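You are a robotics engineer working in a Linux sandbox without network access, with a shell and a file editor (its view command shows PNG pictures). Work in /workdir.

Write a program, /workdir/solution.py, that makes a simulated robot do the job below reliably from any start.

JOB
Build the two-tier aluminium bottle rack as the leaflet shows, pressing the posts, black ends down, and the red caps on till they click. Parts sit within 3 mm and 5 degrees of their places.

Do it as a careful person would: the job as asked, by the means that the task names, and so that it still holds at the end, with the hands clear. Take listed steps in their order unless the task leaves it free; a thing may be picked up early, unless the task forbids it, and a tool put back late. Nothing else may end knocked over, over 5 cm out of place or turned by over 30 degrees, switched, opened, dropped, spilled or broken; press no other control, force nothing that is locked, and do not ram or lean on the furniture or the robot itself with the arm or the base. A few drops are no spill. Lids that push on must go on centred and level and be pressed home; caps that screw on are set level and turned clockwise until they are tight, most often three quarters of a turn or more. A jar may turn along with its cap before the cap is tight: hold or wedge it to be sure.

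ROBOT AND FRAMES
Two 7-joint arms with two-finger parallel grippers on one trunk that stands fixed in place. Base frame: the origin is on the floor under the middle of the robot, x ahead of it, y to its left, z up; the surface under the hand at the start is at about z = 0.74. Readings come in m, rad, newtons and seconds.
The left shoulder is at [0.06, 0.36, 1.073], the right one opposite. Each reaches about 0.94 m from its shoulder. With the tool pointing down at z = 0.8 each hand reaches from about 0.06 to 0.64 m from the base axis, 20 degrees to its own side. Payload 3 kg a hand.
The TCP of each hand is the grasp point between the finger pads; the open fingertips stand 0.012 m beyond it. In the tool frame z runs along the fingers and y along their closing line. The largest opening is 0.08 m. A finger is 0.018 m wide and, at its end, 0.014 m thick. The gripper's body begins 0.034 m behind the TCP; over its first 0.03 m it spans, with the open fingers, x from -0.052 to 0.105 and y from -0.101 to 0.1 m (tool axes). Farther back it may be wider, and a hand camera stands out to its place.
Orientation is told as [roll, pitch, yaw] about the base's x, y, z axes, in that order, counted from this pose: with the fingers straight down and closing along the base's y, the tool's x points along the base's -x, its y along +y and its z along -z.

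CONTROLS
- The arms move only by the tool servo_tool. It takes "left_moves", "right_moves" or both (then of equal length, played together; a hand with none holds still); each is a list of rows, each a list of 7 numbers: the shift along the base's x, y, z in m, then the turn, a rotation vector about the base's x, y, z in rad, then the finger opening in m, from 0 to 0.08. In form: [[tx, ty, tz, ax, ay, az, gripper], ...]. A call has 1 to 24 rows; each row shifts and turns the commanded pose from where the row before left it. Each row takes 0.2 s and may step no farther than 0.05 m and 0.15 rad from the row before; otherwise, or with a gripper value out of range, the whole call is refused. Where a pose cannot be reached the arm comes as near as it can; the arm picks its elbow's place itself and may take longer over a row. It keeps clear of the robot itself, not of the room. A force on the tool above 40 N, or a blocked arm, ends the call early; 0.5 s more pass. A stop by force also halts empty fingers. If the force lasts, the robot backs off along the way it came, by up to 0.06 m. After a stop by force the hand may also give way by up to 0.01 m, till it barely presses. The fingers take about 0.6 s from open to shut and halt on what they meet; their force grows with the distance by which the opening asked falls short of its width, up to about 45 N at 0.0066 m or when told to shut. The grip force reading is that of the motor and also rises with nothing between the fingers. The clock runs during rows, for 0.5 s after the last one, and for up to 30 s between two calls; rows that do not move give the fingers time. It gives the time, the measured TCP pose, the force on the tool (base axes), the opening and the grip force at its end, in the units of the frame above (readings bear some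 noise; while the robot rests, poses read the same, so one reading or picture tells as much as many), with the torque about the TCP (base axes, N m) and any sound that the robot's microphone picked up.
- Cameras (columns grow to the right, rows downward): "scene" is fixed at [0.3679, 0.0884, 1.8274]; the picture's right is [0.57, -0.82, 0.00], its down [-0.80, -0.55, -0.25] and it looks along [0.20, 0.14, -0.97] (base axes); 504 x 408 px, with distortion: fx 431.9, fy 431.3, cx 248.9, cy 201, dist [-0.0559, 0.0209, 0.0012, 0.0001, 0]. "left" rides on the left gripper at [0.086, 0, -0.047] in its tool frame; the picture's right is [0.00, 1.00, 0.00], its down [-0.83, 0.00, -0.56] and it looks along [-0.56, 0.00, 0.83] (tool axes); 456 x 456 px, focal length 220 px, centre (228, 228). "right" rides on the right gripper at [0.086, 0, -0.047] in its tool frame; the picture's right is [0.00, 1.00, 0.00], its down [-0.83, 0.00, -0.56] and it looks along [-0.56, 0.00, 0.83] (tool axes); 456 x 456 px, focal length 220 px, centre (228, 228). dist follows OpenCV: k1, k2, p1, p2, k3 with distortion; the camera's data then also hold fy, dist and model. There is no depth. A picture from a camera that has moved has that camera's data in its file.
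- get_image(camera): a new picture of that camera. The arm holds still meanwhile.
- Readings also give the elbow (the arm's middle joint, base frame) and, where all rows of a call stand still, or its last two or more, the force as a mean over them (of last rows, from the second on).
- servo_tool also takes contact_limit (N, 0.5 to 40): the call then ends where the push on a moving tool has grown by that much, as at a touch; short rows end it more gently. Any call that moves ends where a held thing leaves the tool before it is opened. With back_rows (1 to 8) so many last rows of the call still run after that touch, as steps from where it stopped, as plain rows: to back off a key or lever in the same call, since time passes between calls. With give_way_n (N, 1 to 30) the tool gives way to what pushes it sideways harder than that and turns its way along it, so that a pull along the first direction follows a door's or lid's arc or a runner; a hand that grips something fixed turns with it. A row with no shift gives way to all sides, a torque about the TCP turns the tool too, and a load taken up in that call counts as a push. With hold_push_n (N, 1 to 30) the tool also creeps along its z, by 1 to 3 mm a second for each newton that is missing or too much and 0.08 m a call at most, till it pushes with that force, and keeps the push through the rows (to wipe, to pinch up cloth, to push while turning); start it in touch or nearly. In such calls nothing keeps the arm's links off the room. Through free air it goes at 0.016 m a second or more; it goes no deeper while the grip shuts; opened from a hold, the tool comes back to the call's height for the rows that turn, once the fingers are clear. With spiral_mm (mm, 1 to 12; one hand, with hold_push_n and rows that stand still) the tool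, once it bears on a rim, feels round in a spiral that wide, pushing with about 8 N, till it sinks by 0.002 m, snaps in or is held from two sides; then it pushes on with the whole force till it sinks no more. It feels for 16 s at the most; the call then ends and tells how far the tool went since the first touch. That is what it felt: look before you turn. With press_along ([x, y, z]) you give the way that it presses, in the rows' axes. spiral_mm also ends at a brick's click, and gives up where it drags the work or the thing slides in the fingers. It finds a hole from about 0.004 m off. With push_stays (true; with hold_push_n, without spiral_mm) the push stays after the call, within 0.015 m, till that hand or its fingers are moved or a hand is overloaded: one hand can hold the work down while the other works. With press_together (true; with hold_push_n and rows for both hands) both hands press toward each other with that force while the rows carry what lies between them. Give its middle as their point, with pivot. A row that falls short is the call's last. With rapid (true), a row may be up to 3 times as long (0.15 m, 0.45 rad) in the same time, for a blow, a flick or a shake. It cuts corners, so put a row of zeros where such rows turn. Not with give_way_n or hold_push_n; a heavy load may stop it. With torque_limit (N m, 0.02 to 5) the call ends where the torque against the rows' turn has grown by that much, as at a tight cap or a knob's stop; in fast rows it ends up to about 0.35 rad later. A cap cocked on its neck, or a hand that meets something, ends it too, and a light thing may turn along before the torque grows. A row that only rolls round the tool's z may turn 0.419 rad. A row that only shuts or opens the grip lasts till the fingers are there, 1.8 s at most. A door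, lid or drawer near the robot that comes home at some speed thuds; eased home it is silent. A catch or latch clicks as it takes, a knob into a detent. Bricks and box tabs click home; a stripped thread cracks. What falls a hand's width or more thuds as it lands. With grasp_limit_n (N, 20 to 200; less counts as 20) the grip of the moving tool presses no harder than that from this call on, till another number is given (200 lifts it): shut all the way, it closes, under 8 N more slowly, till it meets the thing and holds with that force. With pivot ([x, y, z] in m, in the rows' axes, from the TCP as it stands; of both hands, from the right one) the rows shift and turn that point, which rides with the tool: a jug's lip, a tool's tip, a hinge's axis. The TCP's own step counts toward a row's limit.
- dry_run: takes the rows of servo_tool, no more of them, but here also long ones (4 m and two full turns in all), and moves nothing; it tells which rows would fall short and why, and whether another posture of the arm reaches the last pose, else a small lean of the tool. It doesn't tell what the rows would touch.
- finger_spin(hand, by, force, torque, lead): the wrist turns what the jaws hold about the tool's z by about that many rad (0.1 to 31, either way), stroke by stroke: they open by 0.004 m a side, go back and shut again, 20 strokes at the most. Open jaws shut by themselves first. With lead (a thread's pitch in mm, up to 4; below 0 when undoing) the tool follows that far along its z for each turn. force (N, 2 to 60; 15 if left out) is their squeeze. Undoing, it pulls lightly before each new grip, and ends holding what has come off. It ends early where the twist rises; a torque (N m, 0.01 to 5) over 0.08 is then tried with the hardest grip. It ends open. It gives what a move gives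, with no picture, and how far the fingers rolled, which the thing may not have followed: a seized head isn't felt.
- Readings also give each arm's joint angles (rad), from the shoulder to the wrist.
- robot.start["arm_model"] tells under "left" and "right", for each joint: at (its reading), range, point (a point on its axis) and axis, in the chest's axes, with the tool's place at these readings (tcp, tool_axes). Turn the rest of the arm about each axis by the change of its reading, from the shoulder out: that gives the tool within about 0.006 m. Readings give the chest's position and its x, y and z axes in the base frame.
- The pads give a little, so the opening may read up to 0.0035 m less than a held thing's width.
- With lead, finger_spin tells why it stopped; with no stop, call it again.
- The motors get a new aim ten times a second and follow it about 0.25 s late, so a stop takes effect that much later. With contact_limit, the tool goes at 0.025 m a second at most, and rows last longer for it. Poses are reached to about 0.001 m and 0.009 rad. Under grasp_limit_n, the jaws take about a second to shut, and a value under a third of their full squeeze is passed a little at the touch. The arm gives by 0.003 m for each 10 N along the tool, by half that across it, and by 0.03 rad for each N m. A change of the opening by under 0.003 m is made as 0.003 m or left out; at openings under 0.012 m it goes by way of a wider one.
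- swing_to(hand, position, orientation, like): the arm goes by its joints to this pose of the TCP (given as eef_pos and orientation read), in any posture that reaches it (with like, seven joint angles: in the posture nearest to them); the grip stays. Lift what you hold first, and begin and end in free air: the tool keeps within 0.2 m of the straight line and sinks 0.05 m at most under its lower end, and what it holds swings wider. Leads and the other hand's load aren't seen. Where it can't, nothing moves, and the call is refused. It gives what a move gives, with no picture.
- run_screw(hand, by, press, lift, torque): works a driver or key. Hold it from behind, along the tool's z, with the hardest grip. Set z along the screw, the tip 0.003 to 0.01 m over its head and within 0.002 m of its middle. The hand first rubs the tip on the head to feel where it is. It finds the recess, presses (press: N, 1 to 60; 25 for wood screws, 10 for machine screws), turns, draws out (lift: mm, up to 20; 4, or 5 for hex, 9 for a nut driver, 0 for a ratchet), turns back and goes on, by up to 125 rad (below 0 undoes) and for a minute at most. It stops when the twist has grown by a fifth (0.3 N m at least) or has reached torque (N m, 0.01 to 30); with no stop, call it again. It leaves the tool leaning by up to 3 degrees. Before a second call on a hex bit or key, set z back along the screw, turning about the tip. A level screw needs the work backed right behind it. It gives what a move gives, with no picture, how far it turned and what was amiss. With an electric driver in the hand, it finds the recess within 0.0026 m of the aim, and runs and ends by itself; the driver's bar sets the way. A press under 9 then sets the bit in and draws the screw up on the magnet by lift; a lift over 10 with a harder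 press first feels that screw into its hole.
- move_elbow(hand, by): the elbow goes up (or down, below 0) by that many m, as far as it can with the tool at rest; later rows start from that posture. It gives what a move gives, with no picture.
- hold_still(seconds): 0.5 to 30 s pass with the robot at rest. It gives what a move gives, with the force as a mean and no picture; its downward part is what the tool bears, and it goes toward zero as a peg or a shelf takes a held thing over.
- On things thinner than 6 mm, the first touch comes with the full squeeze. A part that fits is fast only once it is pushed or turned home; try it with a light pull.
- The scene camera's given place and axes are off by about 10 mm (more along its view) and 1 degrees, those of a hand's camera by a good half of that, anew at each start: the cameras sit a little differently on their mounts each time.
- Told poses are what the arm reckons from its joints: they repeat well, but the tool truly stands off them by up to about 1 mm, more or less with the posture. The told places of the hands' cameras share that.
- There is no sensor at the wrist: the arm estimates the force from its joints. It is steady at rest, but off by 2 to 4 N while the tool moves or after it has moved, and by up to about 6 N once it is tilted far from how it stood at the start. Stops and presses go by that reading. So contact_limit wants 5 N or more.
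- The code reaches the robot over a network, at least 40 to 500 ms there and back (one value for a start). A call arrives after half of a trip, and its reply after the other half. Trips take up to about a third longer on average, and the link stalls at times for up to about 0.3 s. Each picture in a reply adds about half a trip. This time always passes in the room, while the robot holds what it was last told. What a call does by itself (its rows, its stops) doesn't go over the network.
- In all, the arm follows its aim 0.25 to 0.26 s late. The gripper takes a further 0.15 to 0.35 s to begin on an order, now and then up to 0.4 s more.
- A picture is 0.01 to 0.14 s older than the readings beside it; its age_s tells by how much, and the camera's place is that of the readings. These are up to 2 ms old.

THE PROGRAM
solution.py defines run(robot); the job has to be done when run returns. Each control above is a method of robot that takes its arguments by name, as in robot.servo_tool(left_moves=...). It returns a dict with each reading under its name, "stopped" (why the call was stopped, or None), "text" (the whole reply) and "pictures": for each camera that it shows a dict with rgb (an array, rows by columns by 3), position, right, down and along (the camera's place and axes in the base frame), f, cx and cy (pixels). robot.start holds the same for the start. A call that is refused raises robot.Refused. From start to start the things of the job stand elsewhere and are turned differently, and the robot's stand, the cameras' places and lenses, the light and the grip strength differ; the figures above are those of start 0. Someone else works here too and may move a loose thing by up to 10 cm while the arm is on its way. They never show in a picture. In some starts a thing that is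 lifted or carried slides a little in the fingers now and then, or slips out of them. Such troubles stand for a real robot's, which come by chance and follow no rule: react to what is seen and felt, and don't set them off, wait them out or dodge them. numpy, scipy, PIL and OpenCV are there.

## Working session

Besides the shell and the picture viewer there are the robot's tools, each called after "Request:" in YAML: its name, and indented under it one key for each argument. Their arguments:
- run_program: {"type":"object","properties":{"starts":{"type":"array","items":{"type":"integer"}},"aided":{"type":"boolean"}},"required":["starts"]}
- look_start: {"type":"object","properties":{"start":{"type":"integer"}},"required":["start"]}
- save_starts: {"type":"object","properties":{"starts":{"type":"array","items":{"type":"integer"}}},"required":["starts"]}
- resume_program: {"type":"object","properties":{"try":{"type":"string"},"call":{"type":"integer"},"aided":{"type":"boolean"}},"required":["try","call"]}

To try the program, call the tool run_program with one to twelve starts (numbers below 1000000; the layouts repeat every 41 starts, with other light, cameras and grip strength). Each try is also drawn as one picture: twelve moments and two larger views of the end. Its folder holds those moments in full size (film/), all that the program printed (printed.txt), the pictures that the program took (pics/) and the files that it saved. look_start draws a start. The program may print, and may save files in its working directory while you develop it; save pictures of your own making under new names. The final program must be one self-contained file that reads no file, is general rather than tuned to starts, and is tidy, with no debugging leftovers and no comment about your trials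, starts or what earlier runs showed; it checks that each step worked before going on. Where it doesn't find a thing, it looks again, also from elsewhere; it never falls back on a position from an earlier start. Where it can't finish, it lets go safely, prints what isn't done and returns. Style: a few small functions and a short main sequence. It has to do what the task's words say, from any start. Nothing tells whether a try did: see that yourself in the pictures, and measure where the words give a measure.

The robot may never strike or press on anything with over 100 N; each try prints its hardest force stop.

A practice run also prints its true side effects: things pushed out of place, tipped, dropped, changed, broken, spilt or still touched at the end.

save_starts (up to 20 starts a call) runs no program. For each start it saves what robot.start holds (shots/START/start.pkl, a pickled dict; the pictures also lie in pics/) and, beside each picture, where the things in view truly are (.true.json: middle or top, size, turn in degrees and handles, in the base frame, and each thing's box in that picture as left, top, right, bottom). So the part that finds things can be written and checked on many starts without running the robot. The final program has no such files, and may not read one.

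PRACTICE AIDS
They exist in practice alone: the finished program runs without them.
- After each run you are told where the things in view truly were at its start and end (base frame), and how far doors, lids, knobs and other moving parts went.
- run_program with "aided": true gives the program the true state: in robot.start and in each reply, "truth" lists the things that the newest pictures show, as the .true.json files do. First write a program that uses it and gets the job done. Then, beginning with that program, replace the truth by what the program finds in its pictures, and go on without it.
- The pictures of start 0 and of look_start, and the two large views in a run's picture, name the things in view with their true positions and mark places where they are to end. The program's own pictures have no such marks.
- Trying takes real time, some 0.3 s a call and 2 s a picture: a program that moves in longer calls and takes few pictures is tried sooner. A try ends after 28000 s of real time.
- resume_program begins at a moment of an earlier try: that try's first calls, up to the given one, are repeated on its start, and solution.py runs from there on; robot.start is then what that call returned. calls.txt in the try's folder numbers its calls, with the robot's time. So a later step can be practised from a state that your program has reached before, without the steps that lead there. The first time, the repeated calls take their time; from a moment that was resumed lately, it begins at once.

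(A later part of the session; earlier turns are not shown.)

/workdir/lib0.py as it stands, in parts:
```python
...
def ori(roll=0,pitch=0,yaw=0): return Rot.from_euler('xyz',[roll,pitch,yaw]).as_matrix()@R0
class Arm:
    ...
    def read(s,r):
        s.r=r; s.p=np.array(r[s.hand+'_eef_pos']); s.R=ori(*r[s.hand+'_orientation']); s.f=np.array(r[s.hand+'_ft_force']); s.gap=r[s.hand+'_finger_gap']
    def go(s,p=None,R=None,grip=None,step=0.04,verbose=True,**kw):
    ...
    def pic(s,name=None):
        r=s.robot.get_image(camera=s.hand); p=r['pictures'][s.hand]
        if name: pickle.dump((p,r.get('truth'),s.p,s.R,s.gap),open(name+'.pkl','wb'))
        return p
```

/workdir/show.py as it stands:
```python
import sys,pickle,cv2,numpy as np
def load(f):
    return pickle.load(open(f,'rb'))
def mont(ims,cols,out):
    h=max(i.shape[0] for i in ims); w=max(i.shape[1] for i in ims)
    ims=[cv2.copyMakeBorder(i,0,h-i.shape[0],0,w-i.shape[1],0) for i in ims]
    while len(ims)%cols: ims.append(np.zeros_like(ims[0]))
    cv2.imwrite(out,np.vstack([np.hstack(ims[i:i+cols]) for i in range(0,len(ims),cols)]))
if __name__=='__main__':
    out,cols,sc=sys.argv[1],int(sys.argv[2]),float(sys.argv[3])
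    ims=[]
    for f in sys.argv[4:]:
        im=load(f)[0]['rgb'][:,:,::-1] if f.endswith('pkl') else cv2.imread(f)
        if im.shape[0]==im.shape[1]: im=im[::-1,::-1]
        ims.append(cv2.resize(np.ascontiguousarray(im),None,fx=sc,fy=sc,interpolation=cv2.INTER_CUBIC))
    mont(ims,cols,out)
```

View /workdir/v/m.png

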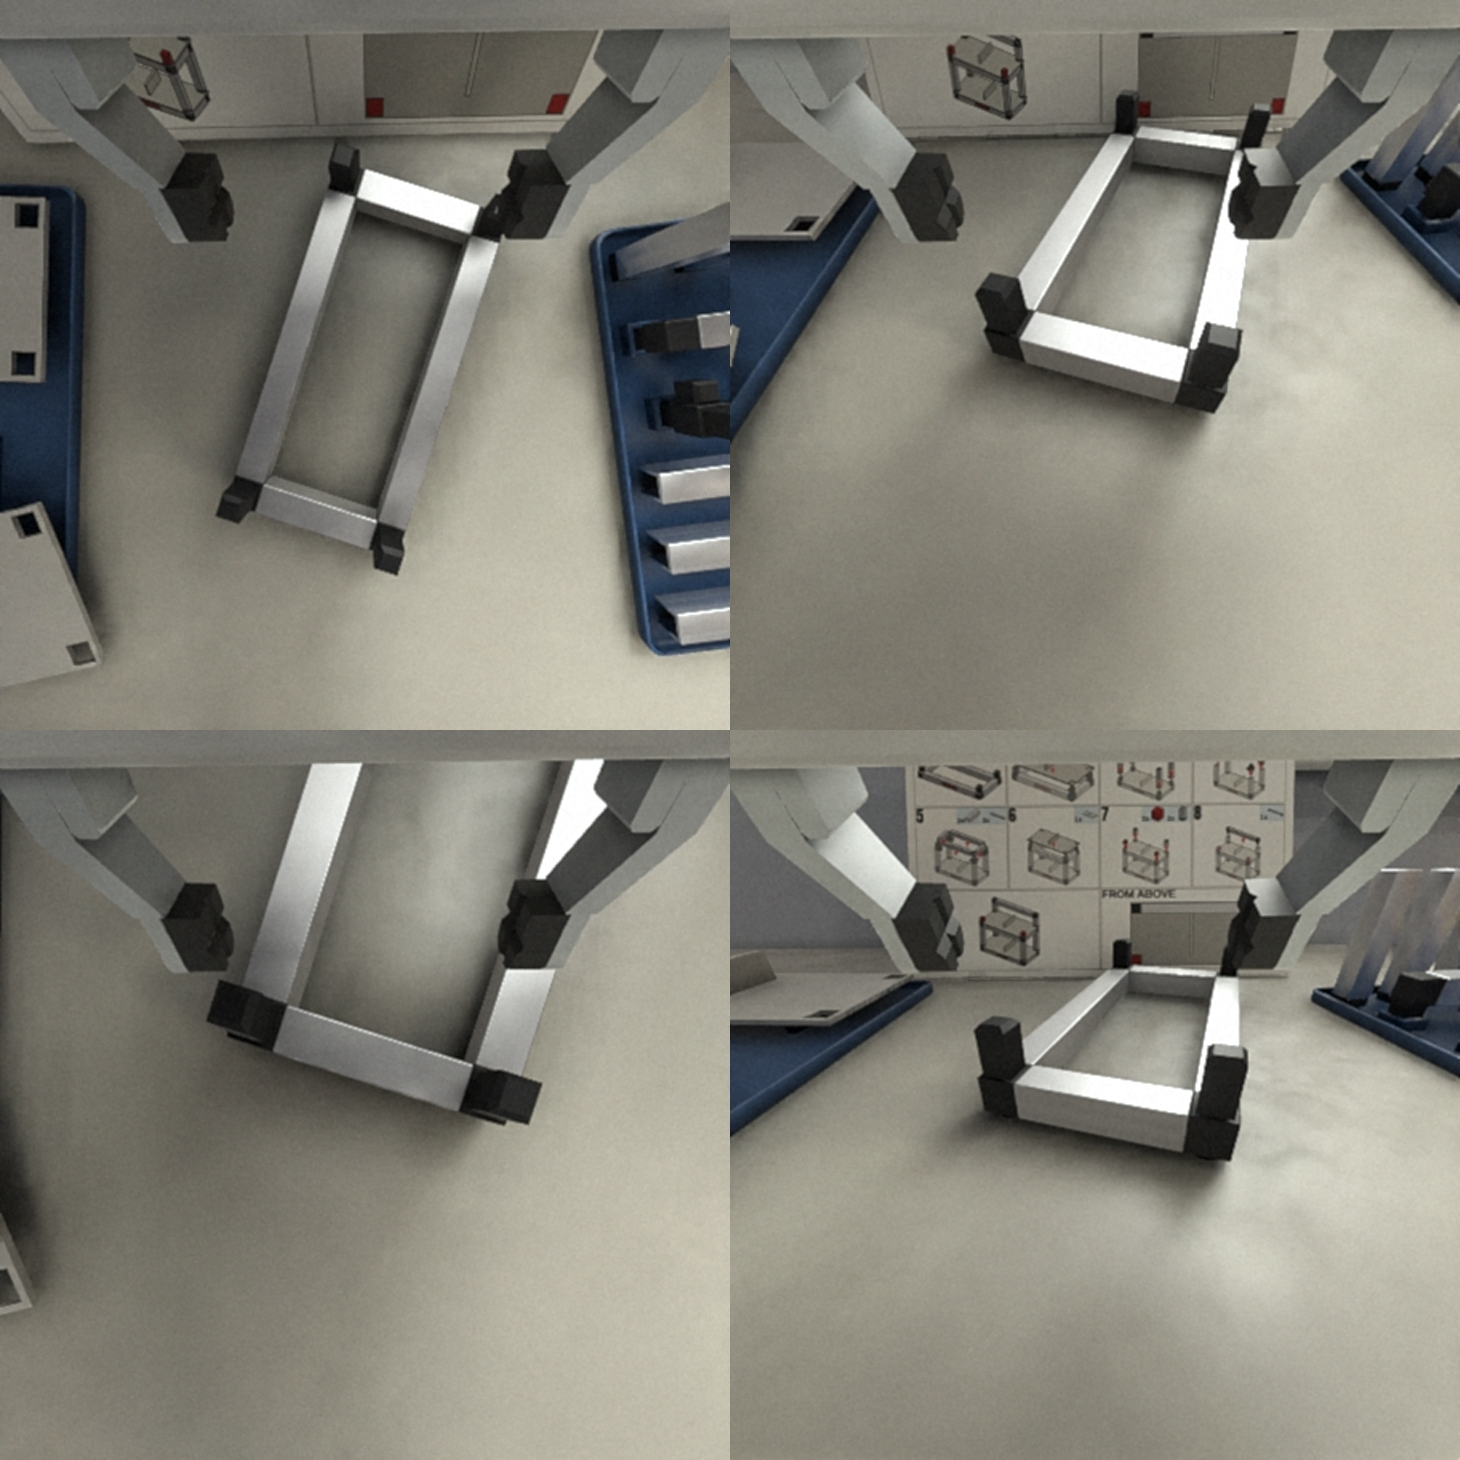

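View /workdir/v/m2.png

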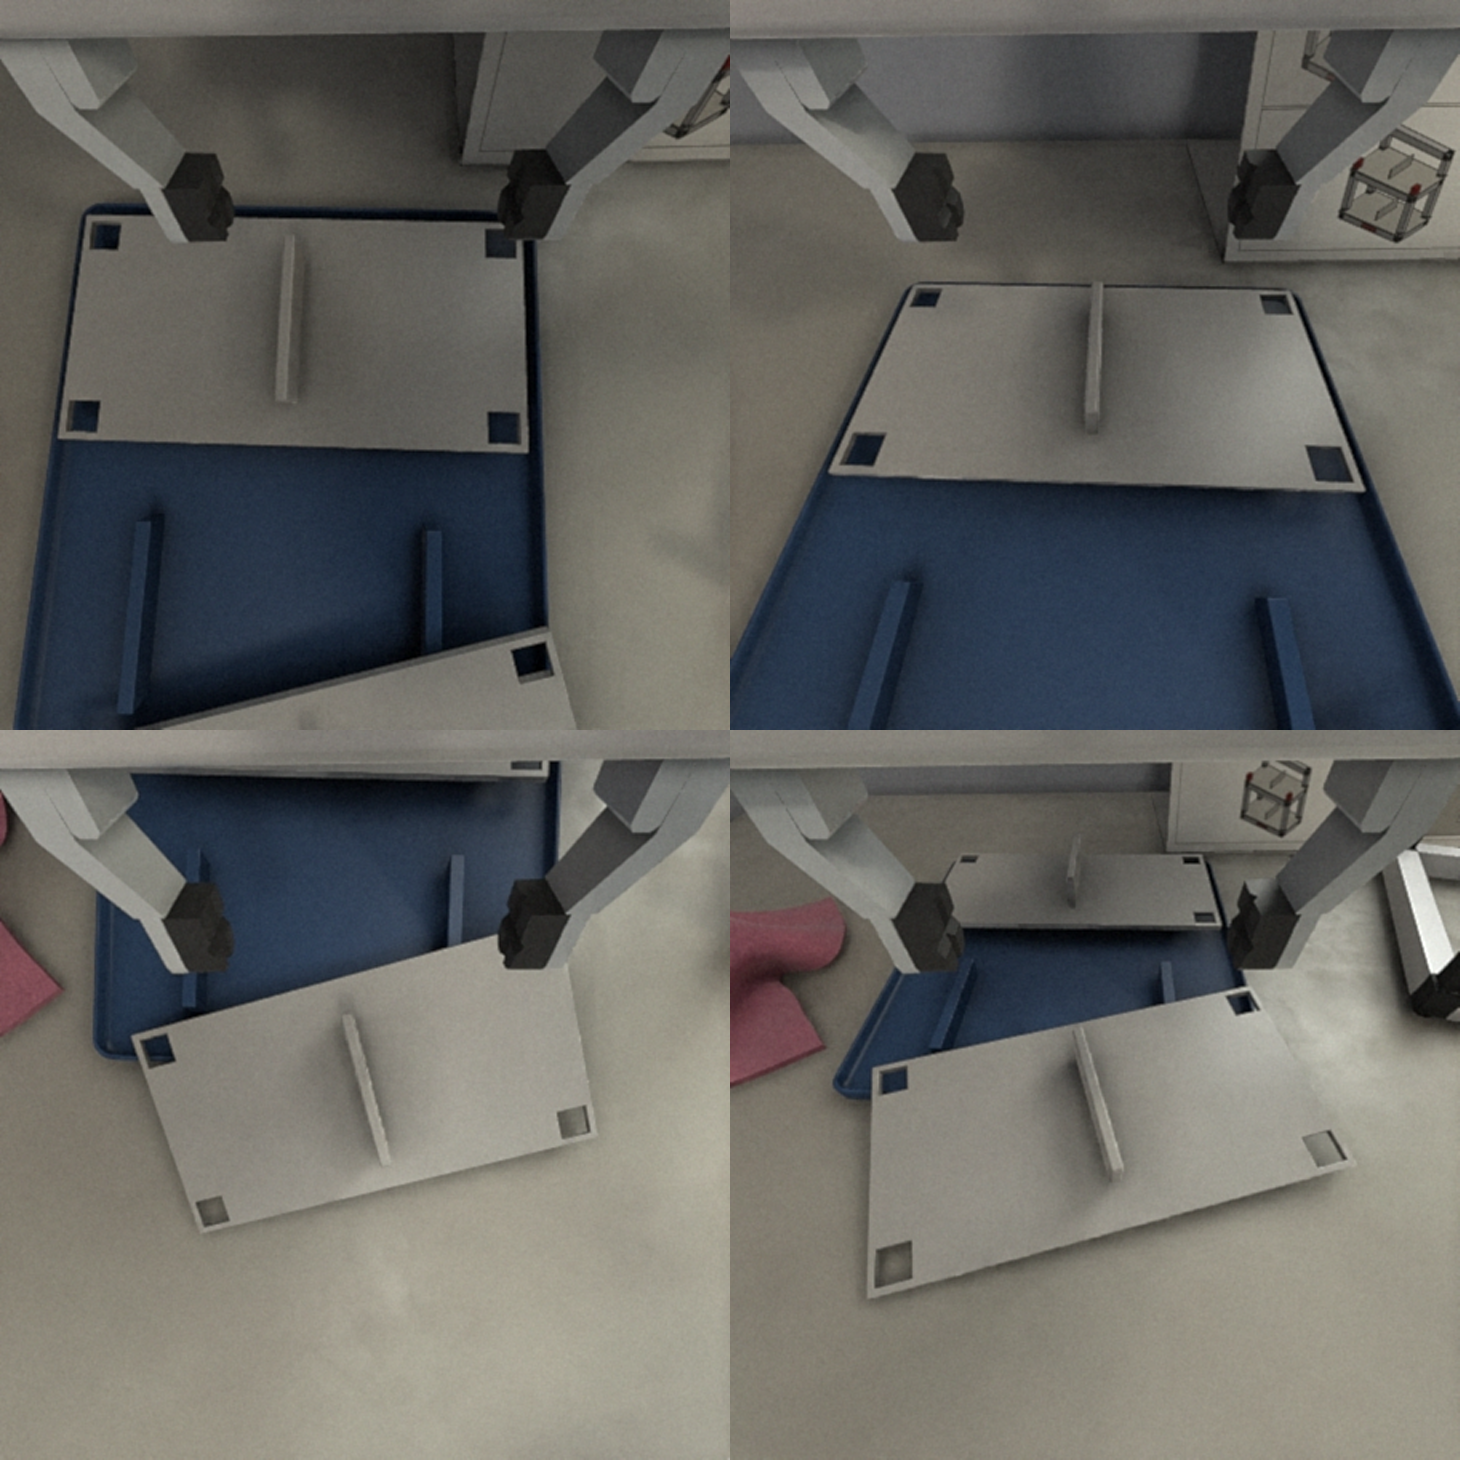

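View /workdir/v/m3.png

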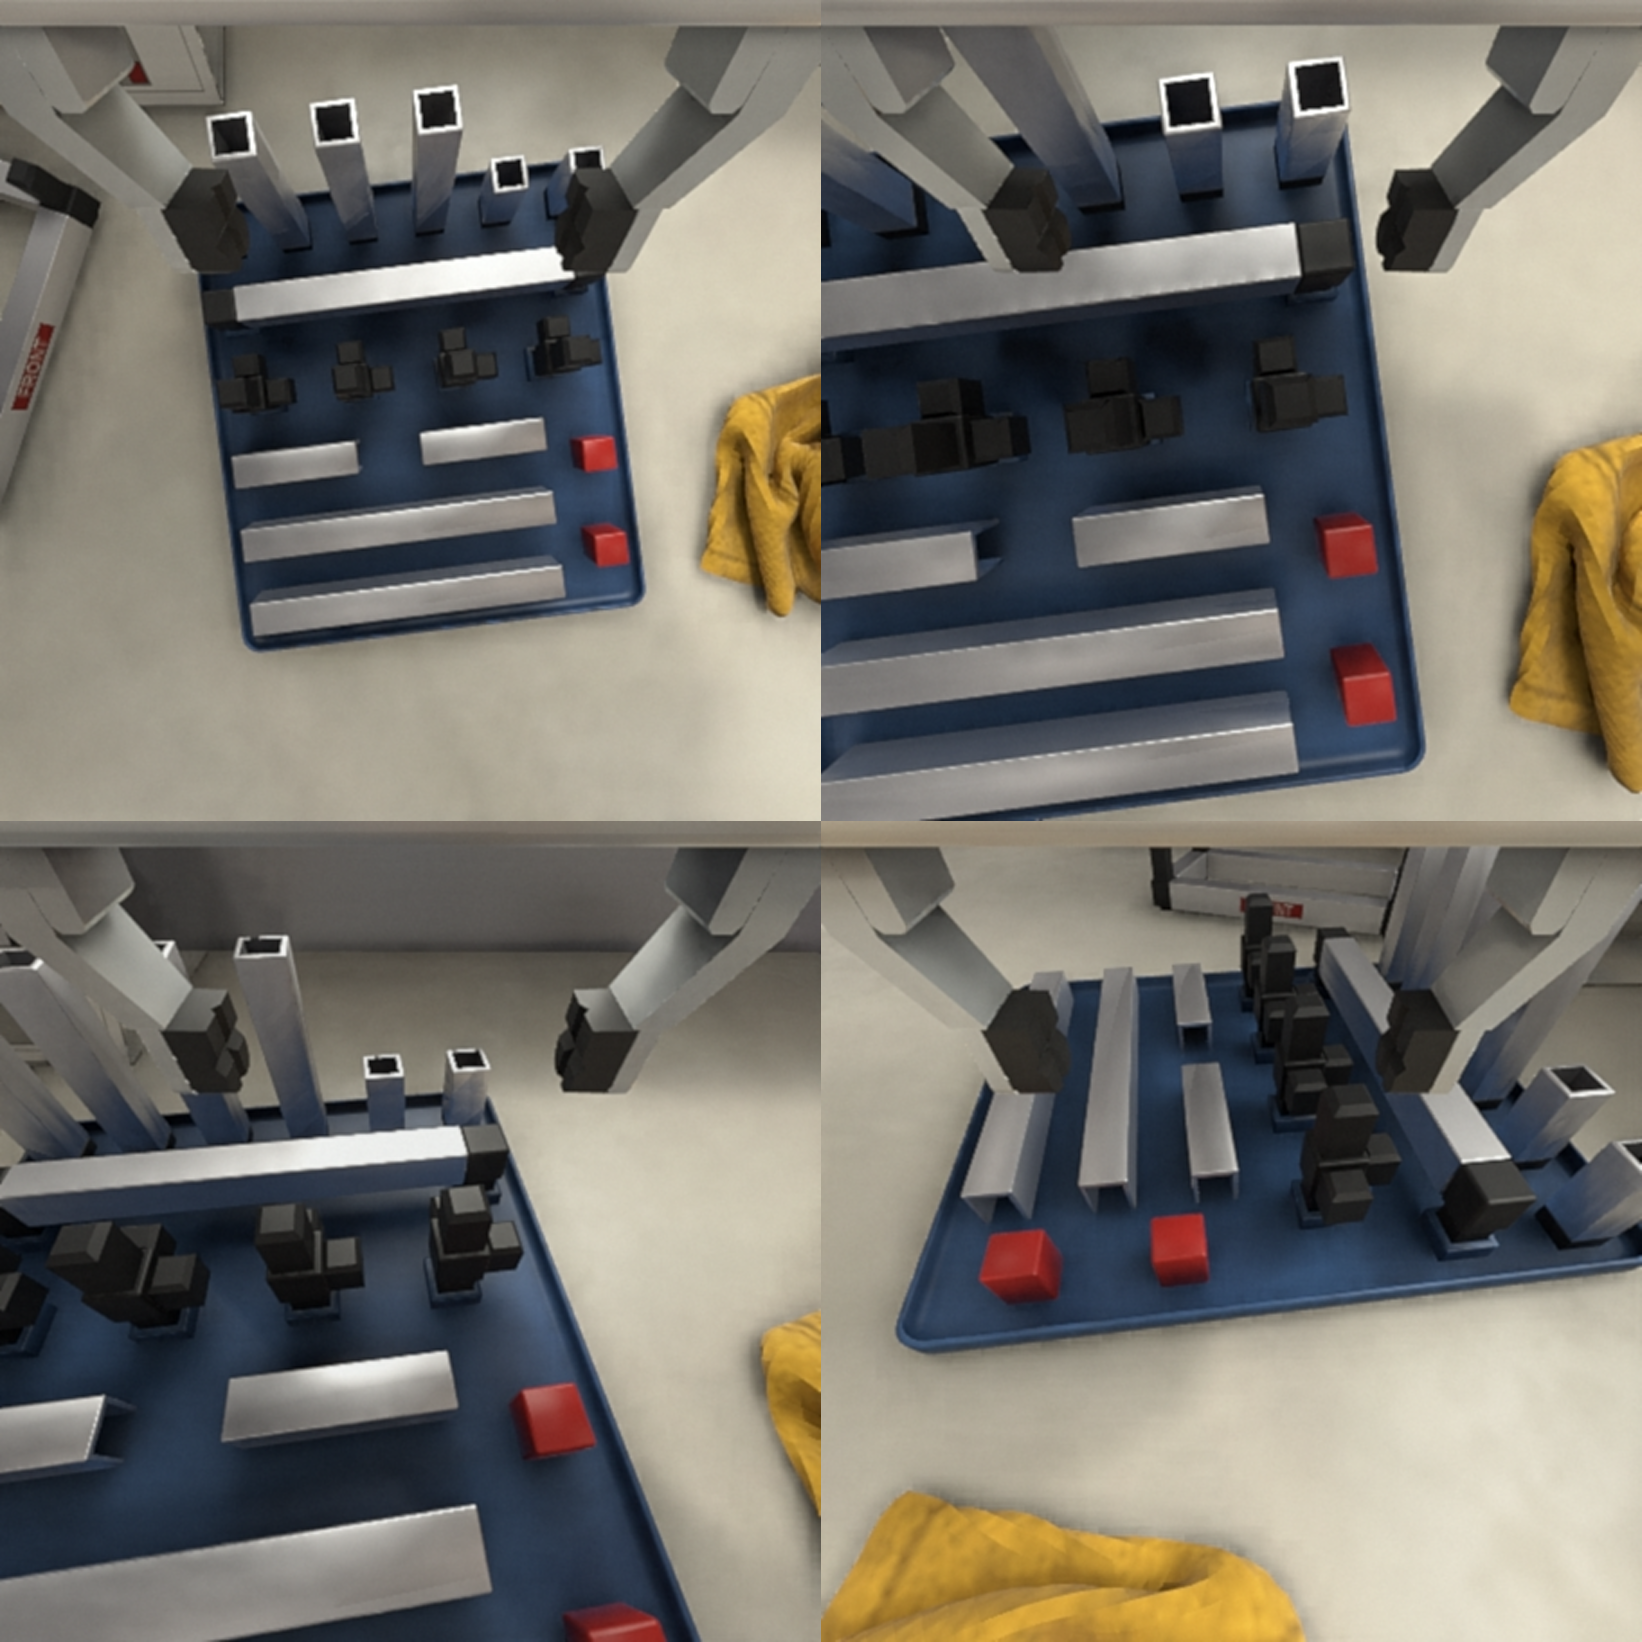

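```bash
cd /workdir; python3 -c "import torch" ; pip list 2>/dev/null | head -40; which gcc g++ cc; cat > tab2.py <<'E'
import json,glob,pickle,sys,numpy as np
np.set_printoptions(linewidth=220,suppress=True,precision=1)
A=[]
for i in range(40):
    T={}
    for f in glob.glob(f'shots/{i}/pics/*.true.json'):
        for t in json.load(open(f))['things']:
            T[(t['name'],tuple(t['centre']))]=t
    P=[t for t in T.values() if t['name'] not in('rack shelf','rack base frame')]
    J=sorted([t['centre'][:2] for t in P if t['name']=='corner joint'],key=lambda c:-c[1])
    g=[t for t in P if t['name']=='back guard rail'][0]
    a=np.radians(g['yaw']); u=np.array([np.cos(a),np.sin(a)]); v=np.array([-u[1],u[0]])
    rows=[]
    for n in ('long post','corner joint','short rail','long rail'):
        q=[(1000*np.array([(np.array(t['centre'][:2])-g['centre'][:2])@w for w in (u,v)])).tolist()+[t['yaw']-g['yaw']] for t in P if t['name']==n]
        rows+=sorted(q,key=lambda c:c[0]-(1000*c[1] if n=='long rail' else 0))
    A.append(rows)
A=np.array(A); print(A.mean(0).T); print(A.std(0).T); print(np.abs(A[:,:,2]).max())
E
python3 tab2.py
```

```text
[[-112.6  -67.6  -22.6   22.4  -91.9  -29.8   32.1   94.1  -81.8   38.2  -21.8  -21.8]
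 [  51.9   52.    52.    52.   -47.   -47.   -46.9  -46.8 -100.1  -99.9 -147.  -194. ]
 [   0.     0.     0.     0.     0.     0.     0.     0.     0.     0.     0.     0. ]]
[[0.5 0.4 0.5 0.5 0.4 0.4 0.5 0.5 0.5 0.6 0.7 0.9]
 [0.6 0.4 0.3 0.4 0.4 0.4 0.4 0.5 0.5 0.4 0.4 0.3]
 [0.  0.  0.  0.  0.  0.  0.  0.  0.  0.  0.  0. ]]
0.0Traceback (most recent call last):
  File "<string>", line 1, in <module>
    import torch
ModuleNotFoundError: No module named 'torch'
which: no gcc in (/usr/local/sbin:/usr/local/bin:/usr/sbin:/usr/bin:/sbin:/bin)
which: no g++ in (/usr/local/sbin:/usr/local/bin:/usr/sbin:/usr/bin:/sbin:/bin)
which: no cc in (/usr/local/sbin:/usr/local/bin:/usr/sbin:/usr/bin:/sbin:/bin)
```

```bash
cd /workdir; cat > t2.py <<'E'
import pickle,numpy as np,cv2
from show import mont
def proj(p,X):
    d=X-np.array(p['position']); x=d@np.array(p['right']); y=d@np.array(p['down']); z=d@np.array(p['along'])
    z=np.where(z<0.01,np.nan,z)
    x=x/z;y=y/z
    if 'dist' in p:
        k1,k2,p1,p2,k3=p['dist']; r=x*x+y*y; s=1+k1*r+k2*r*r
        x,y=x*s+2*p1*x*y+p2*(r+2*x*x),y*s+p1*(r+2*y*y)+2*p2*x*y
    return x*p['f']+p['cx'],y*p.get('fy',p['f'])+p['cy']
ims=[]
for i in (0,9,12,20,22,29):
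    s=pickle.load(open(f'shots/{i}/start.pkl','rb'))
    xs=np.arange(1.1,0.15,-0.0025); ys=np.arange(0.9,-0.6,-0.0025)
    X,Y=np.meshgrid(xs,ys,indexing='ij'); P=np.dstack([X,Y,X*0+0.74])
    p=s['pictures']['scene']; u,v=proj(p,P)
    im=cv2.remap(p['rgb'][:,:,::-1].copy(),u.astype('f'),v.astype('f'),1)
    for x in (0.3,0.4,0.5): cv2.line(im,(0,int((1.1-x)/0.0025)),(600,int((1.1-x)/0.0025)),(0,255,0))
    cv2.line(im,(360,0),(360,500),(0,255,0))
    ims.append(im)
mont(ims,2,'v/m.png')
E
python3 t2.py
```

```text
(no output)
```

View /workdir/v/m.png

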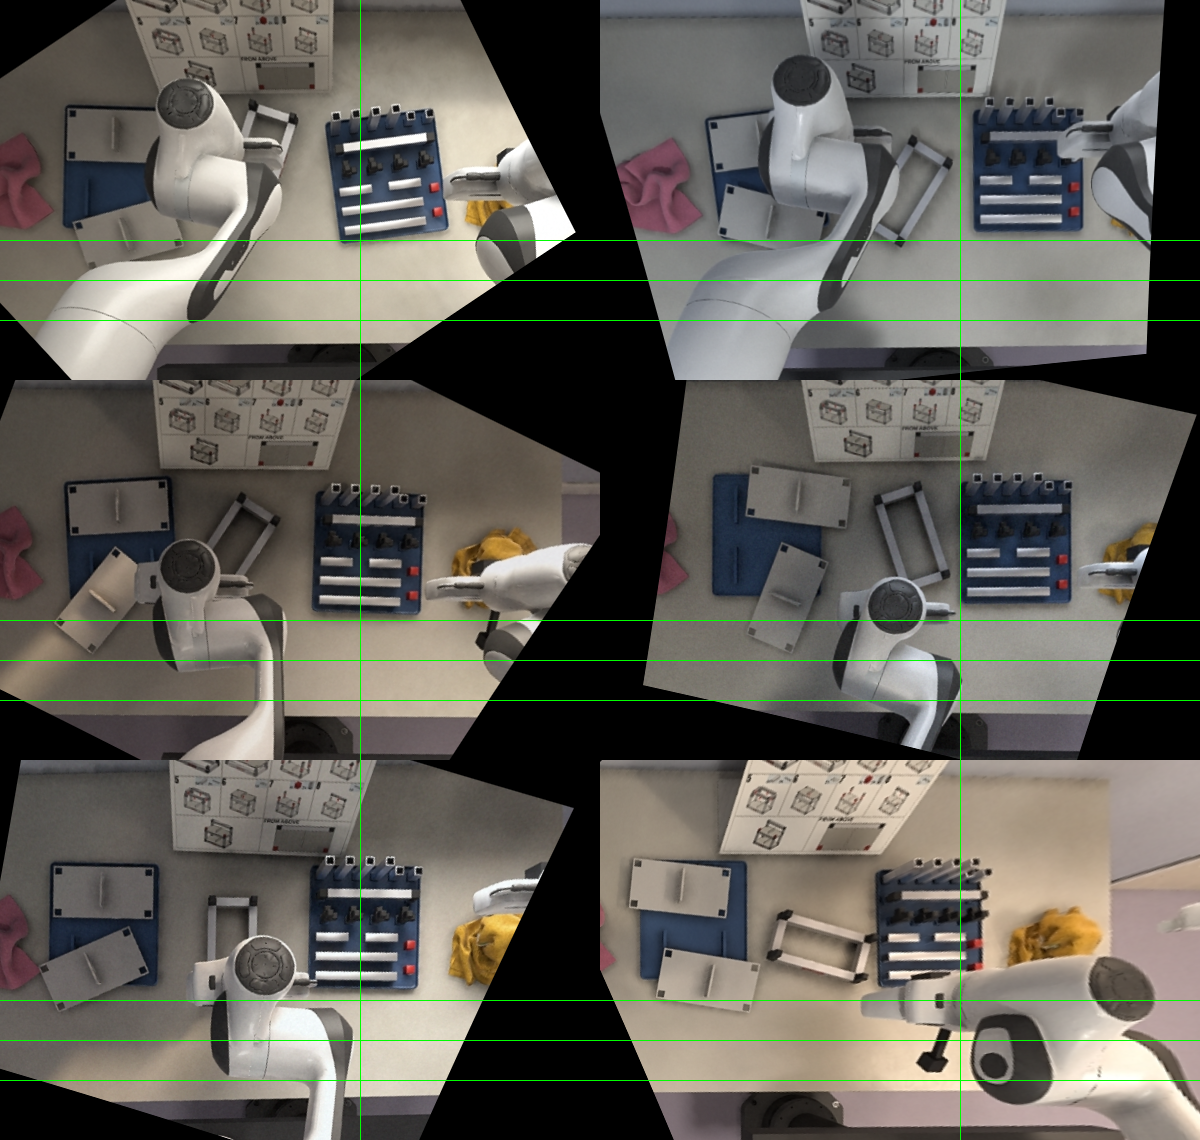

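```bash
cd /workdir; cat lib0.py > solution.py; cat >> solution.py <<'E'
def run(robot):
    L=Arm(robot,'left'); A=Arm(robot,'right')
    t=np.array([0.42,-0.1,0.9])
    A.go(t,ori())
    for i in range(2): A.go()
    print('corr')
    for i in range(4): A.go(t,ori())
    print('small')
    for d in [(0.0003,0,0)]*4+[(-0.0003,0,0)]*4+[(0,0.0005,0)]*3+[(0,0,-0.005)]*3: A.go(A.p+d)
    print('still rows')
    r=robot.servo_tool(right_moves=[[0.01,0,0,0,0,0,0.08]]+[[0,0,0,0,0,0,0.08]]*8); print(A.p,r['right_eef_pos'],r['right_orientation'])
    A.read(r)
    for g in (0.06,0.04,0.03,0.02,0.006,0.0):
        A.go(grip=g); A.pic(f'g{int(g*1000)}')
    A.go([0.45,-0.09,0.9],ori(0,0,np.pi/2),grip=0.03)
    L.go([0.45,0.2,1.0],ori(0,0,-np.pi/2))
    L.go([0.45,0.0,0.9],ori(0,-0.7,-np.pi/2)); L.pic('f0')
    L.go([0.45,0.2,1.0],ori(0,0,0))
    A.go([0.45,-0.3,1.0],ori(0,0,0),grip=0.08)
    b=[t for t in robot.start['truth'] if t['name']=='rack base frame'][0]
    a=np.radians(b['yaw']); v=np.array([-np.sin(a),np.cos(a),0])
    g=np.array(b['centre'])-0.05*v; g[2]=0.757
    L.go(g+[0,0,0.08],ori(0,0,a),grip=0.04); L.go(g); r=L.go(grip=0); print(r['text']); L.pic('h0')
    L.go(g+[0,0,0.03]); L.pic('h1'); r=robot.hold_still(seconds=1); print(r['left_ft_force'],r['left_moment'])
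    L.go([0.42,0.2,0.79]); L.go([0.34,0.2,0.79],ori(0,0,-np.pi/2)); L.go([0.34,0.0,0.79]); L.go([0.34,0,0.765])
    r=L.go([0.34,0,0.75],contact_limit=6,step=0.002); print(r['text'])
    L.go(grip=0.04); L.go(L.p+[0,0,0.15]); L.pic('h2'); robot.get_image(camera='scene')
E
```

```text
(no output)
```

Request:
run_program:
  starts: [0]
  aided: true

```text
start 0: the program ran to its end; ended at 80 s after 56 calls; force stops 0; side effects: none; picture: runs/006_start0/film.png
truly, at the start (base frame, m): rack base frame middle [0.676, 0.233, 0.765], turned -18.0 degrees; rack shelf middle [0.491, 0.553, 0.767], turned -76.0 degrees; rack shelf middle [0.729, 0.573, 0.773], turned -92.0 degrees; corner joint middle [0.646, 0.017, 0.775], turned -83.0 degrees; corner joint middle [0.654, -0.045, 0.775], turned -83.0 degrees; corner joint middle [0.662, -0.106, 0.775], turned -83.0 degrees; corner joint middle [0.67, -0.168, 0.775], turned -83.0 degrees; long rail middle [0.556, -0.065, 0.754], turned -83.0 degrees; short rail middle [0.595, 0.0, 0.754], turned -83.0 degrees; long rail middle [0.509, -0.071, 0.754], turned -83.0 degrees; short rail middle [0.61, -0.119, 0.754], turned -83.0 degrees; back guard rail middle [0.704, -0.069, 0.763], turned -83.0 degrees; long post middle [0.742, 0.05, 0.794], turned -83.0 degrees; long post middle [0.747, 0.005, 0.794], turned -83.0 degrees; long post middle [0.753, -0.04, 0.794], turned -83.0 degrees; long post middle [0.759, -0.084, 0.794], turned -83.0 degrees
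truly, at the end (base frame, m): rack base frame middle [0.39, 0.0, 0.765], turned -90.0 degrees; rack shelf middle [0.491, 0.553, 0.767], turned -76.0 degrees; rack shelf middle [0.729, 0.573, 0.773], turned -92.0 degrees; corner joint middle [0.646, 0.017, 0.775], turned -83.0 degrees; corner joint middle [0.654, -0.045, 0.775], turned -83.0 degrees; corner joint middle [0.662, -0.106, 0.775], turned -83.0 degrees; corner joint middle [0.67, -0.168, 0.775], turned -83.0 degrees; long rail middle [0.556, -0.065, 0.754], turned -83.0 degrees; short rail middle [0.595, 0.0, 0.754], turned -83.0 degrees; long rail middle [0.509, -0.071, 0.754], turned -83.0 degrees; short rail middle [0.61, -0.119, 0.754], turned -83.0 degrees; back guard rail middle [0.704, -0.069, 0.763], turned -83.0 degrees; long post middle [0.742, 0.05, 0.794], turned -83.0 degrees; long post middle [0.747, 0.005, 0.794], turned -83.0 degrees; long post middle [0.753, -0.04, 0.794], turned -83.0 degrees; long post middle [0.759, -0.084, 0.794], turned -83.0 degrees
41, -0.12, 0.85]
right_moment: [-0.02, -0.03, 0.02]
right_finger_gap: 0.0796
right_finger_force: 0.3
right_joint angles: [-0.063, -0.38, 0.22, 2.658, 0.106, 0.86, 0.07]
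right_elbow: [0.0179, -0.3391, 1.396]
left joints allow a turn about the tool's z of: [4.189, -2.618]
chest position: [0.0, -0.0001, 1.0729]
chest axes: [[1.0, 0.0, 0.0], [0.0, 1.0, 0.0], [0.0, 0.0, 1.0]]
go left [0.6605 0.1854 0.787 ] -> [0.6604 0.1846 0.7867] [0.0, -0.004, -0.316] F [ 0.3  0.5 -2.9] gap 0.0199 None 61.4
[0.4, 0.4, -2.8] [-0.25, 0.11, 0.14]
go left [0.42 0.2  0.79] -> [0.4205 0.2005 0.7904] [0.002, -0.004, -0.321] F [ 0.7  0.3 -1.9] gap 0.0199 None 66.1
go left [0.34 0.2  0.79] -> [0.3403 0.1994 0.7901] [0.001, -0.002, -1.569] F [ 0.8 -0.1 -3.4] gap 0.0199 None 69.1
go left [0.34 0.   0.79] -> [0.3397 0.0008 0.7909] [0.002, 0.003, -1.57] F [ 1.1  1.4 -2.9] gap 0.0199 None 71.7
go left [0.34  0.    0.765] -> [0.3395 0.     0.7644] [0.002, 0.003, -1.57] F [ 0.3 -0.2 -2.4] gap 0.0199 None 73.5
go left [0.34 0.   0.75] -> [ 3.404e-01 -4.000e-04  7.573e-01] [0.005, -0.001, -1.573] F [ 0.8 -0.1 -0.5] gap 0.0199 stopped in row 7 (left hand): the force on the tool changed by as much as was asked; the commanded pose now lies on the row's line, as far along as the tool got 75.8
clock: 75.8
left_eef_pos: [0.3404, -0.0004, 0.7573]
left_orientation: [0.005, -0.001, -1.573]
left_ft_force: [0.8, -0.1, -0.5]
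left_moment: [-0.18, 0.28, 0.1]
left_finger_gap: 0.0199
left_finger_force: 44.5
left_joint angles: [0.471, 0.482, 0.328, 2.461, -0.623, 0.264, -0.202]
left_elbow: [0.2399, 0.2379, 1.317]
right_eef_pos: [0.4488, -0.3, 1.0005]
right_orientation: [-0.002, 0.002, 0.001]
right_ft_force: [-1.1, -1.4, -1.3]
right_moment: [0.08, -0.03, 0.03]
right_finger_gap: 0.0796
right_finger_force: 0.1
right_joint angles: [-0.063, -0.38, 0.22, 2.658, 0.106, 0.86, 0.07]
right_elbow: [0.0182, -0.3391, 1.3961]
left joints allow a turn about the tool's z of: [3.84, -3.491]
chest position: [0.0, -0.0, 1.0729]
chest axes: [[1.0, 0.0, 0.0], [0.0, 1.0, -0.0001], [0.0, 0.0001, 1.0]]
stopped in row 7 (left hand): the force on the tool changed by as much as was asked; the commanded pose now lies on the row's line, as far along as the tool got
go left [ 3.404e-01 -4.000e-04  7.573e-01] -> [ 3.405e-01 -4.000e-04  7.571e-01] [0.004, -0.001, -1.573] F [ 1.3 -0.1  1.2] gap 0.0399 None 77.3
go left [ 3.405e-01 -4.000e-04  9.071e-01] -> [0.3408 0.     0.9064] [0.002, -0.002, -1.573] F [ 0.9  1.  -0.7] gap 0.0399 None 78.9
```

```bash
cd /workdir; cat runs/006_start0/printed.txt | grep -v -e joint -e elbow -e chest -e ^right | head -60
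```

```text
go right [ 0.42 -0.1   0.9 ] -> [ 0.4198 -0.0992  0.9   ] [-0.002, 0.0, 0.0] F [-1.8 -0.9  1.9] gap 0.08 None 1.9
go right [ 0.4198 -0.0992  0.9   ] -> [ 0.4204 -0.1     0.9001] [0.0, 0.0, 0.002] F [-2.  -0.3  1.1] gap 0.08 None 3.0
go right [ 0.4204 -0.1     0.9001] -> [ 0.4204 -0.1     0.9001] [0.0, 0.0, 0.002] F [-2.  -0.3  1.1] gap 0.08 None 4.1
corr
go right [ 0.42 -0.1   0.9 ] -> [ 0.4204 -0.1     0.9001] [0.0, 0.0, 0.002] F [-1.9 -0.3  0.9] gap 0.08 None 5.2
go right [ 0.42 -0.1   0.9 ] -> [ 0.4197 -0.1005  0.9   ] [0.0, 0.0, -0.009] F [-2.  -0.3  0.6] gap 0.08 None 6.3
go right [ 0.42 -0.1   0.9 ] -> [ 0.4199 -0.0993  0.8999] [0.0, 0.0, 0.002] F [-1.8 -0.9  0.2] gap 0.08 None 7.3
go right [ 0.42 -0.1   0.9 ] -> [ 0.4203 -0.0998  0.9   ] [0.0, 0.0, 0.002] F [-1.7  0.5  0.3] gap 0.08 None 8.4
small
go right [ 0.4206 -0.0998  0.9   ] -> [ 0.4203 -0.0998  0.9   ] [0.0, 0.0, 0.002] F [-1.8  0.5  0.3] gap 0.08 None 9.5
go right [ 0.4206 -0.0998  0.9   ] -> [ 0.4203 -0.0998  0.9   ] [0.0, 0.0, 0.002] F [-1.7  0.4  0.3] gap 0.08 None 10.6
go right [ 0.4206 -0.0998  0.9   ] -> [ 0.4203 -0.0998  0.9   ] [0.0, 0.0, 0.002] F [-1.8  0.4  0.4] gap 0.08 None 11.7
go right [ 0.4206 -0.0998  0.9   ] -> [ 0.4203 -0.0998  0.9   ] [0.0, 0.0, 0.002] F [-1.8  0.5  0.2] gap 0.08 None 12.7
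go right [ 0.42   -0.0998  0.9   ] -> [ 0.4203 -0.0998  0.9   ] [0.0, 0.0, 0.002] F [-1.8  0.4  0.3] gap 0.08 None 13.8
go right [ 0.42   -0.0998  0.9   ] -> [ 0.4203 -0.0998  0.9   ] [0.0, 0.0, 0.002] F [-1.7  0.3  0.2] gap 0.08 None 14.8
go right [ 0.42   -0.0998  0.9   ] -> [ 0.4203 -0.0998  0.9   ] [0.0, 0.0, 0.002] F [-1.8  0.5  0.3] gap 0.08 None 15.9
go right [ 0.42   -0.0998  0.9   ] -> [ 0.4203 -0.0998  0.9   ] [0.0, 0.0, 0.002] F [-1.8  0.4  0.2] gap 0.08 None 16.9
go right [ 0.4203 -0.0993  0.9   ] -> [ 0.4203 -0.0998  0.9   ] [0.0, 0.0, 0.002] F [-1.7  0.4  0.3] gap 0.08 None 18.0
go right [ 0.4203 -0.0993  0.9   ] -> [ 0.4197 -0.0989  0.9001] [0.0, 0.0, 0.002] F [-2.2 -0.7  0.5] gap 0.08 None 19.1
go right [ 0.4197 -0.0984  0.9001] -> [ 0.4198 -0.0989  0.9001] [0.0, 0.0, 0.002] F [-2.3 -0.8  0.6] gap 0.08 None 20.1
go right [ 0.4198 -0.0989  0.8951] -> [ 0.4197 -0.0991  0.8952] [0.0, 0.0, 0.0] F [-0.6 -0.6  0. ] gap 0.08 None 21.2
go right [ 0.4197 -0.0991  0.8902] -> [ 0.4198 -0.0988  0.89  ] [0.002, 0.0, 0.002] F [-1.6 -1.4  0.8] gap 0.08 None 22.2
go right [ 0.4198 -0.0988  0.885 ] -> [ 0.4199 -0.0987  0.8851] [0.0, 0.0, 0.002] F [-0.8 -1.9  0.6] gap 0.08 None 23.3
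still rows
[ 0.4199 -0.0987  0.8851] [0.4298, -0.0988, 0.885] [0.0, 0.0, 0.002]
go right [ 0.4298 -0.0988  0.885 ] -> [ 0.4298 -0.0988  0.885 ] [0.0, 0.0, 0.002] F [-1.3 -1.3  0.2] gap 0.06 None 27.4
go right [ 0.4298 -0.0988  0.885 ] -> [ 0.4298 -0.0988  0.885 ] [0.0, 0.0, 0.002] F [-1.4 -1.   0.2] gap 0.04 None 29.4
go right [ 0.4298 -0.0988  0.885 ] -> [ 0.4298 -0.0988  0.885 ] [0.0, 0.0, 0.002] F [-1.2 -1.2  0.3] gap 0.03 None 31.5
go right [ 0.4298 -0.0988  0.885 ] -> [ 0.4298 -0.0988  0.885 ] [0.0, 0.0, 0.002] F [-1.3 -1.2  0.3] gap 0.02 None 33.4
go right [ 0.4298 -0.0988  0.885 ] -> [ 0.4298 -0.0988  0.885 ] [0.0, 0.0, 0.002] F [-1.3 -1.2  0.1] gap 0.006 None 35.4
go right [ 0.4298 -0.0988  0.885 ] -> [ 0.4298 -0.0988  0.885 ] [0.0, 0.0, 0.002] F [-1.3 -1.1  0.2] gap 0.0 None 37.2
go right [ 0.45 -0.09  0.9 ] -> [ 0.4509 -0.0899  0.9007] [0.001, -0.002, 1.573] F [-2.9 -0.5 -0.3] gap 0.03 None 41.0
go left [0.45 0.2  1.  ] -> [0.4497 0.1994 1.0003] [0.0, 0.001, -1.575] F [0.3 2.7 0.2] gap 0.08 None 44.3
go left [0.45 0.   0.9 ] -> [0.4507 0.     0.8999] [0.001, -0.695, -1.567] F [ 0.3  0.4 -1. ] gap 0.08 None 46.4
go left [0.45 0.2  1.  ] -> [0.4492 0.2017 0.9997] [-0.006, -0.004, 0.005] F [1.4 0.5 0.3] gap 0.08 None 50.4
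go right [ 0.45 -0.3   1.  ] -> [ 0.449  -0.2995  1.0004] [0.0, 0.002, -0.002] F [-1.4  0.2 -0.1] gap 0.0796 None 53.7
go left [0.6605 0.1854 0.837 ] -> [0.6606 0.1849 0.8375] [0.004, 0.002, -0.316] F [-0.8 -0.4  0.3] gap 0.04 None 56.0
go left [0.6605 0.1854 0.757 ] -> [0.661  0.1849 0.7572] [0.003, -0.004, -0.316] F [0.6 0.9 2. ] gap 0.04 None 57.5
go left [0.661  0.1849 0.7572] -> [0.6608 0.1853 0.7569] [0.005, -0.004, -0.316] F [0.3 1.7 1.5] gap 0.0199 None 58.9
clock: 58.9
left_eef_pos: [0.6608, 0.1853, 0.7569]
left_orientation: [0.005, -0.004, -0.316]
left_ft_force: [0.3, 1.7, 1.5]
left_mean force: [0.54, 1.01, 1.64]
left_moment: [-0.34, -0.1, 0.05]
left_finger_gap: 0.0199
left_finger_force: 44.6
go left [0.6605 0.1854 0.787 ] -> [0.6604 0.1846 0.7867] [0.0, -0.004, -0.316] F [ 0.3  0.5 -2.9] gap 0.0199 None 61.4
[0.4, 0.4, -2.8] [-0.25, 0.11, 0.14]
go left [0.42 0.2  0.79] -> [0.4205 0.2005 0.7904] [0.002, -0.004, -0.321] F [ 0.7  0.3 -1.9] gap 0.0199 None 66.1
go left [0.34 0.2  0.79] -> [0.3403 0.1994 0.7901] [0.001, -0.002, -1.569] F [ 0.8 -0.1 -3.4] gap 0.0199 None 69.1
go left [0.34 0.   0.79] -> [0.3397 0.0008 0.7909] [0.002, 0.003, -1.57] F [ 1.1  1.4 -2.9] gap 0.0199 None 71.7
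go left [0.34  0.    0.765] -> [0.3395 0.     0.7644] [0.002, 0.003, -1.57] F [ 0.3 -0.2 -2.4] gap 0.0199 None 73.5
go left [0.34 0.   0.75] -> [ 3.404e-01 -4.000e-04  7.573e-01] [0.005, -0.001, -1.573] F [ 0.8 -0.1 -0.5] gap 0.0199 stopped in row 7 (left hand): the force on the tool changed by as much as was asked; the commanded pose now lies on the row's line, as far along as the tool got 75.8
clock: 75.8
left_eef_pos: [0.3404, -0.0004, 0.7573]
left_orientation: [0.005, -0.001, -1.573]
left_ft_force: [0.8, -0.1, -0.5]
left_moment: [-0.18, 0.28, 0.1]
left_finger_gap: 0.0199
```

```bash
cd /workdir; D=runs/006_start0; python3 show.py v/m.png 3 1.1 $D/{g40,g20,g0,f0,h1,h2}.pkl
```

```text
(no output)
```

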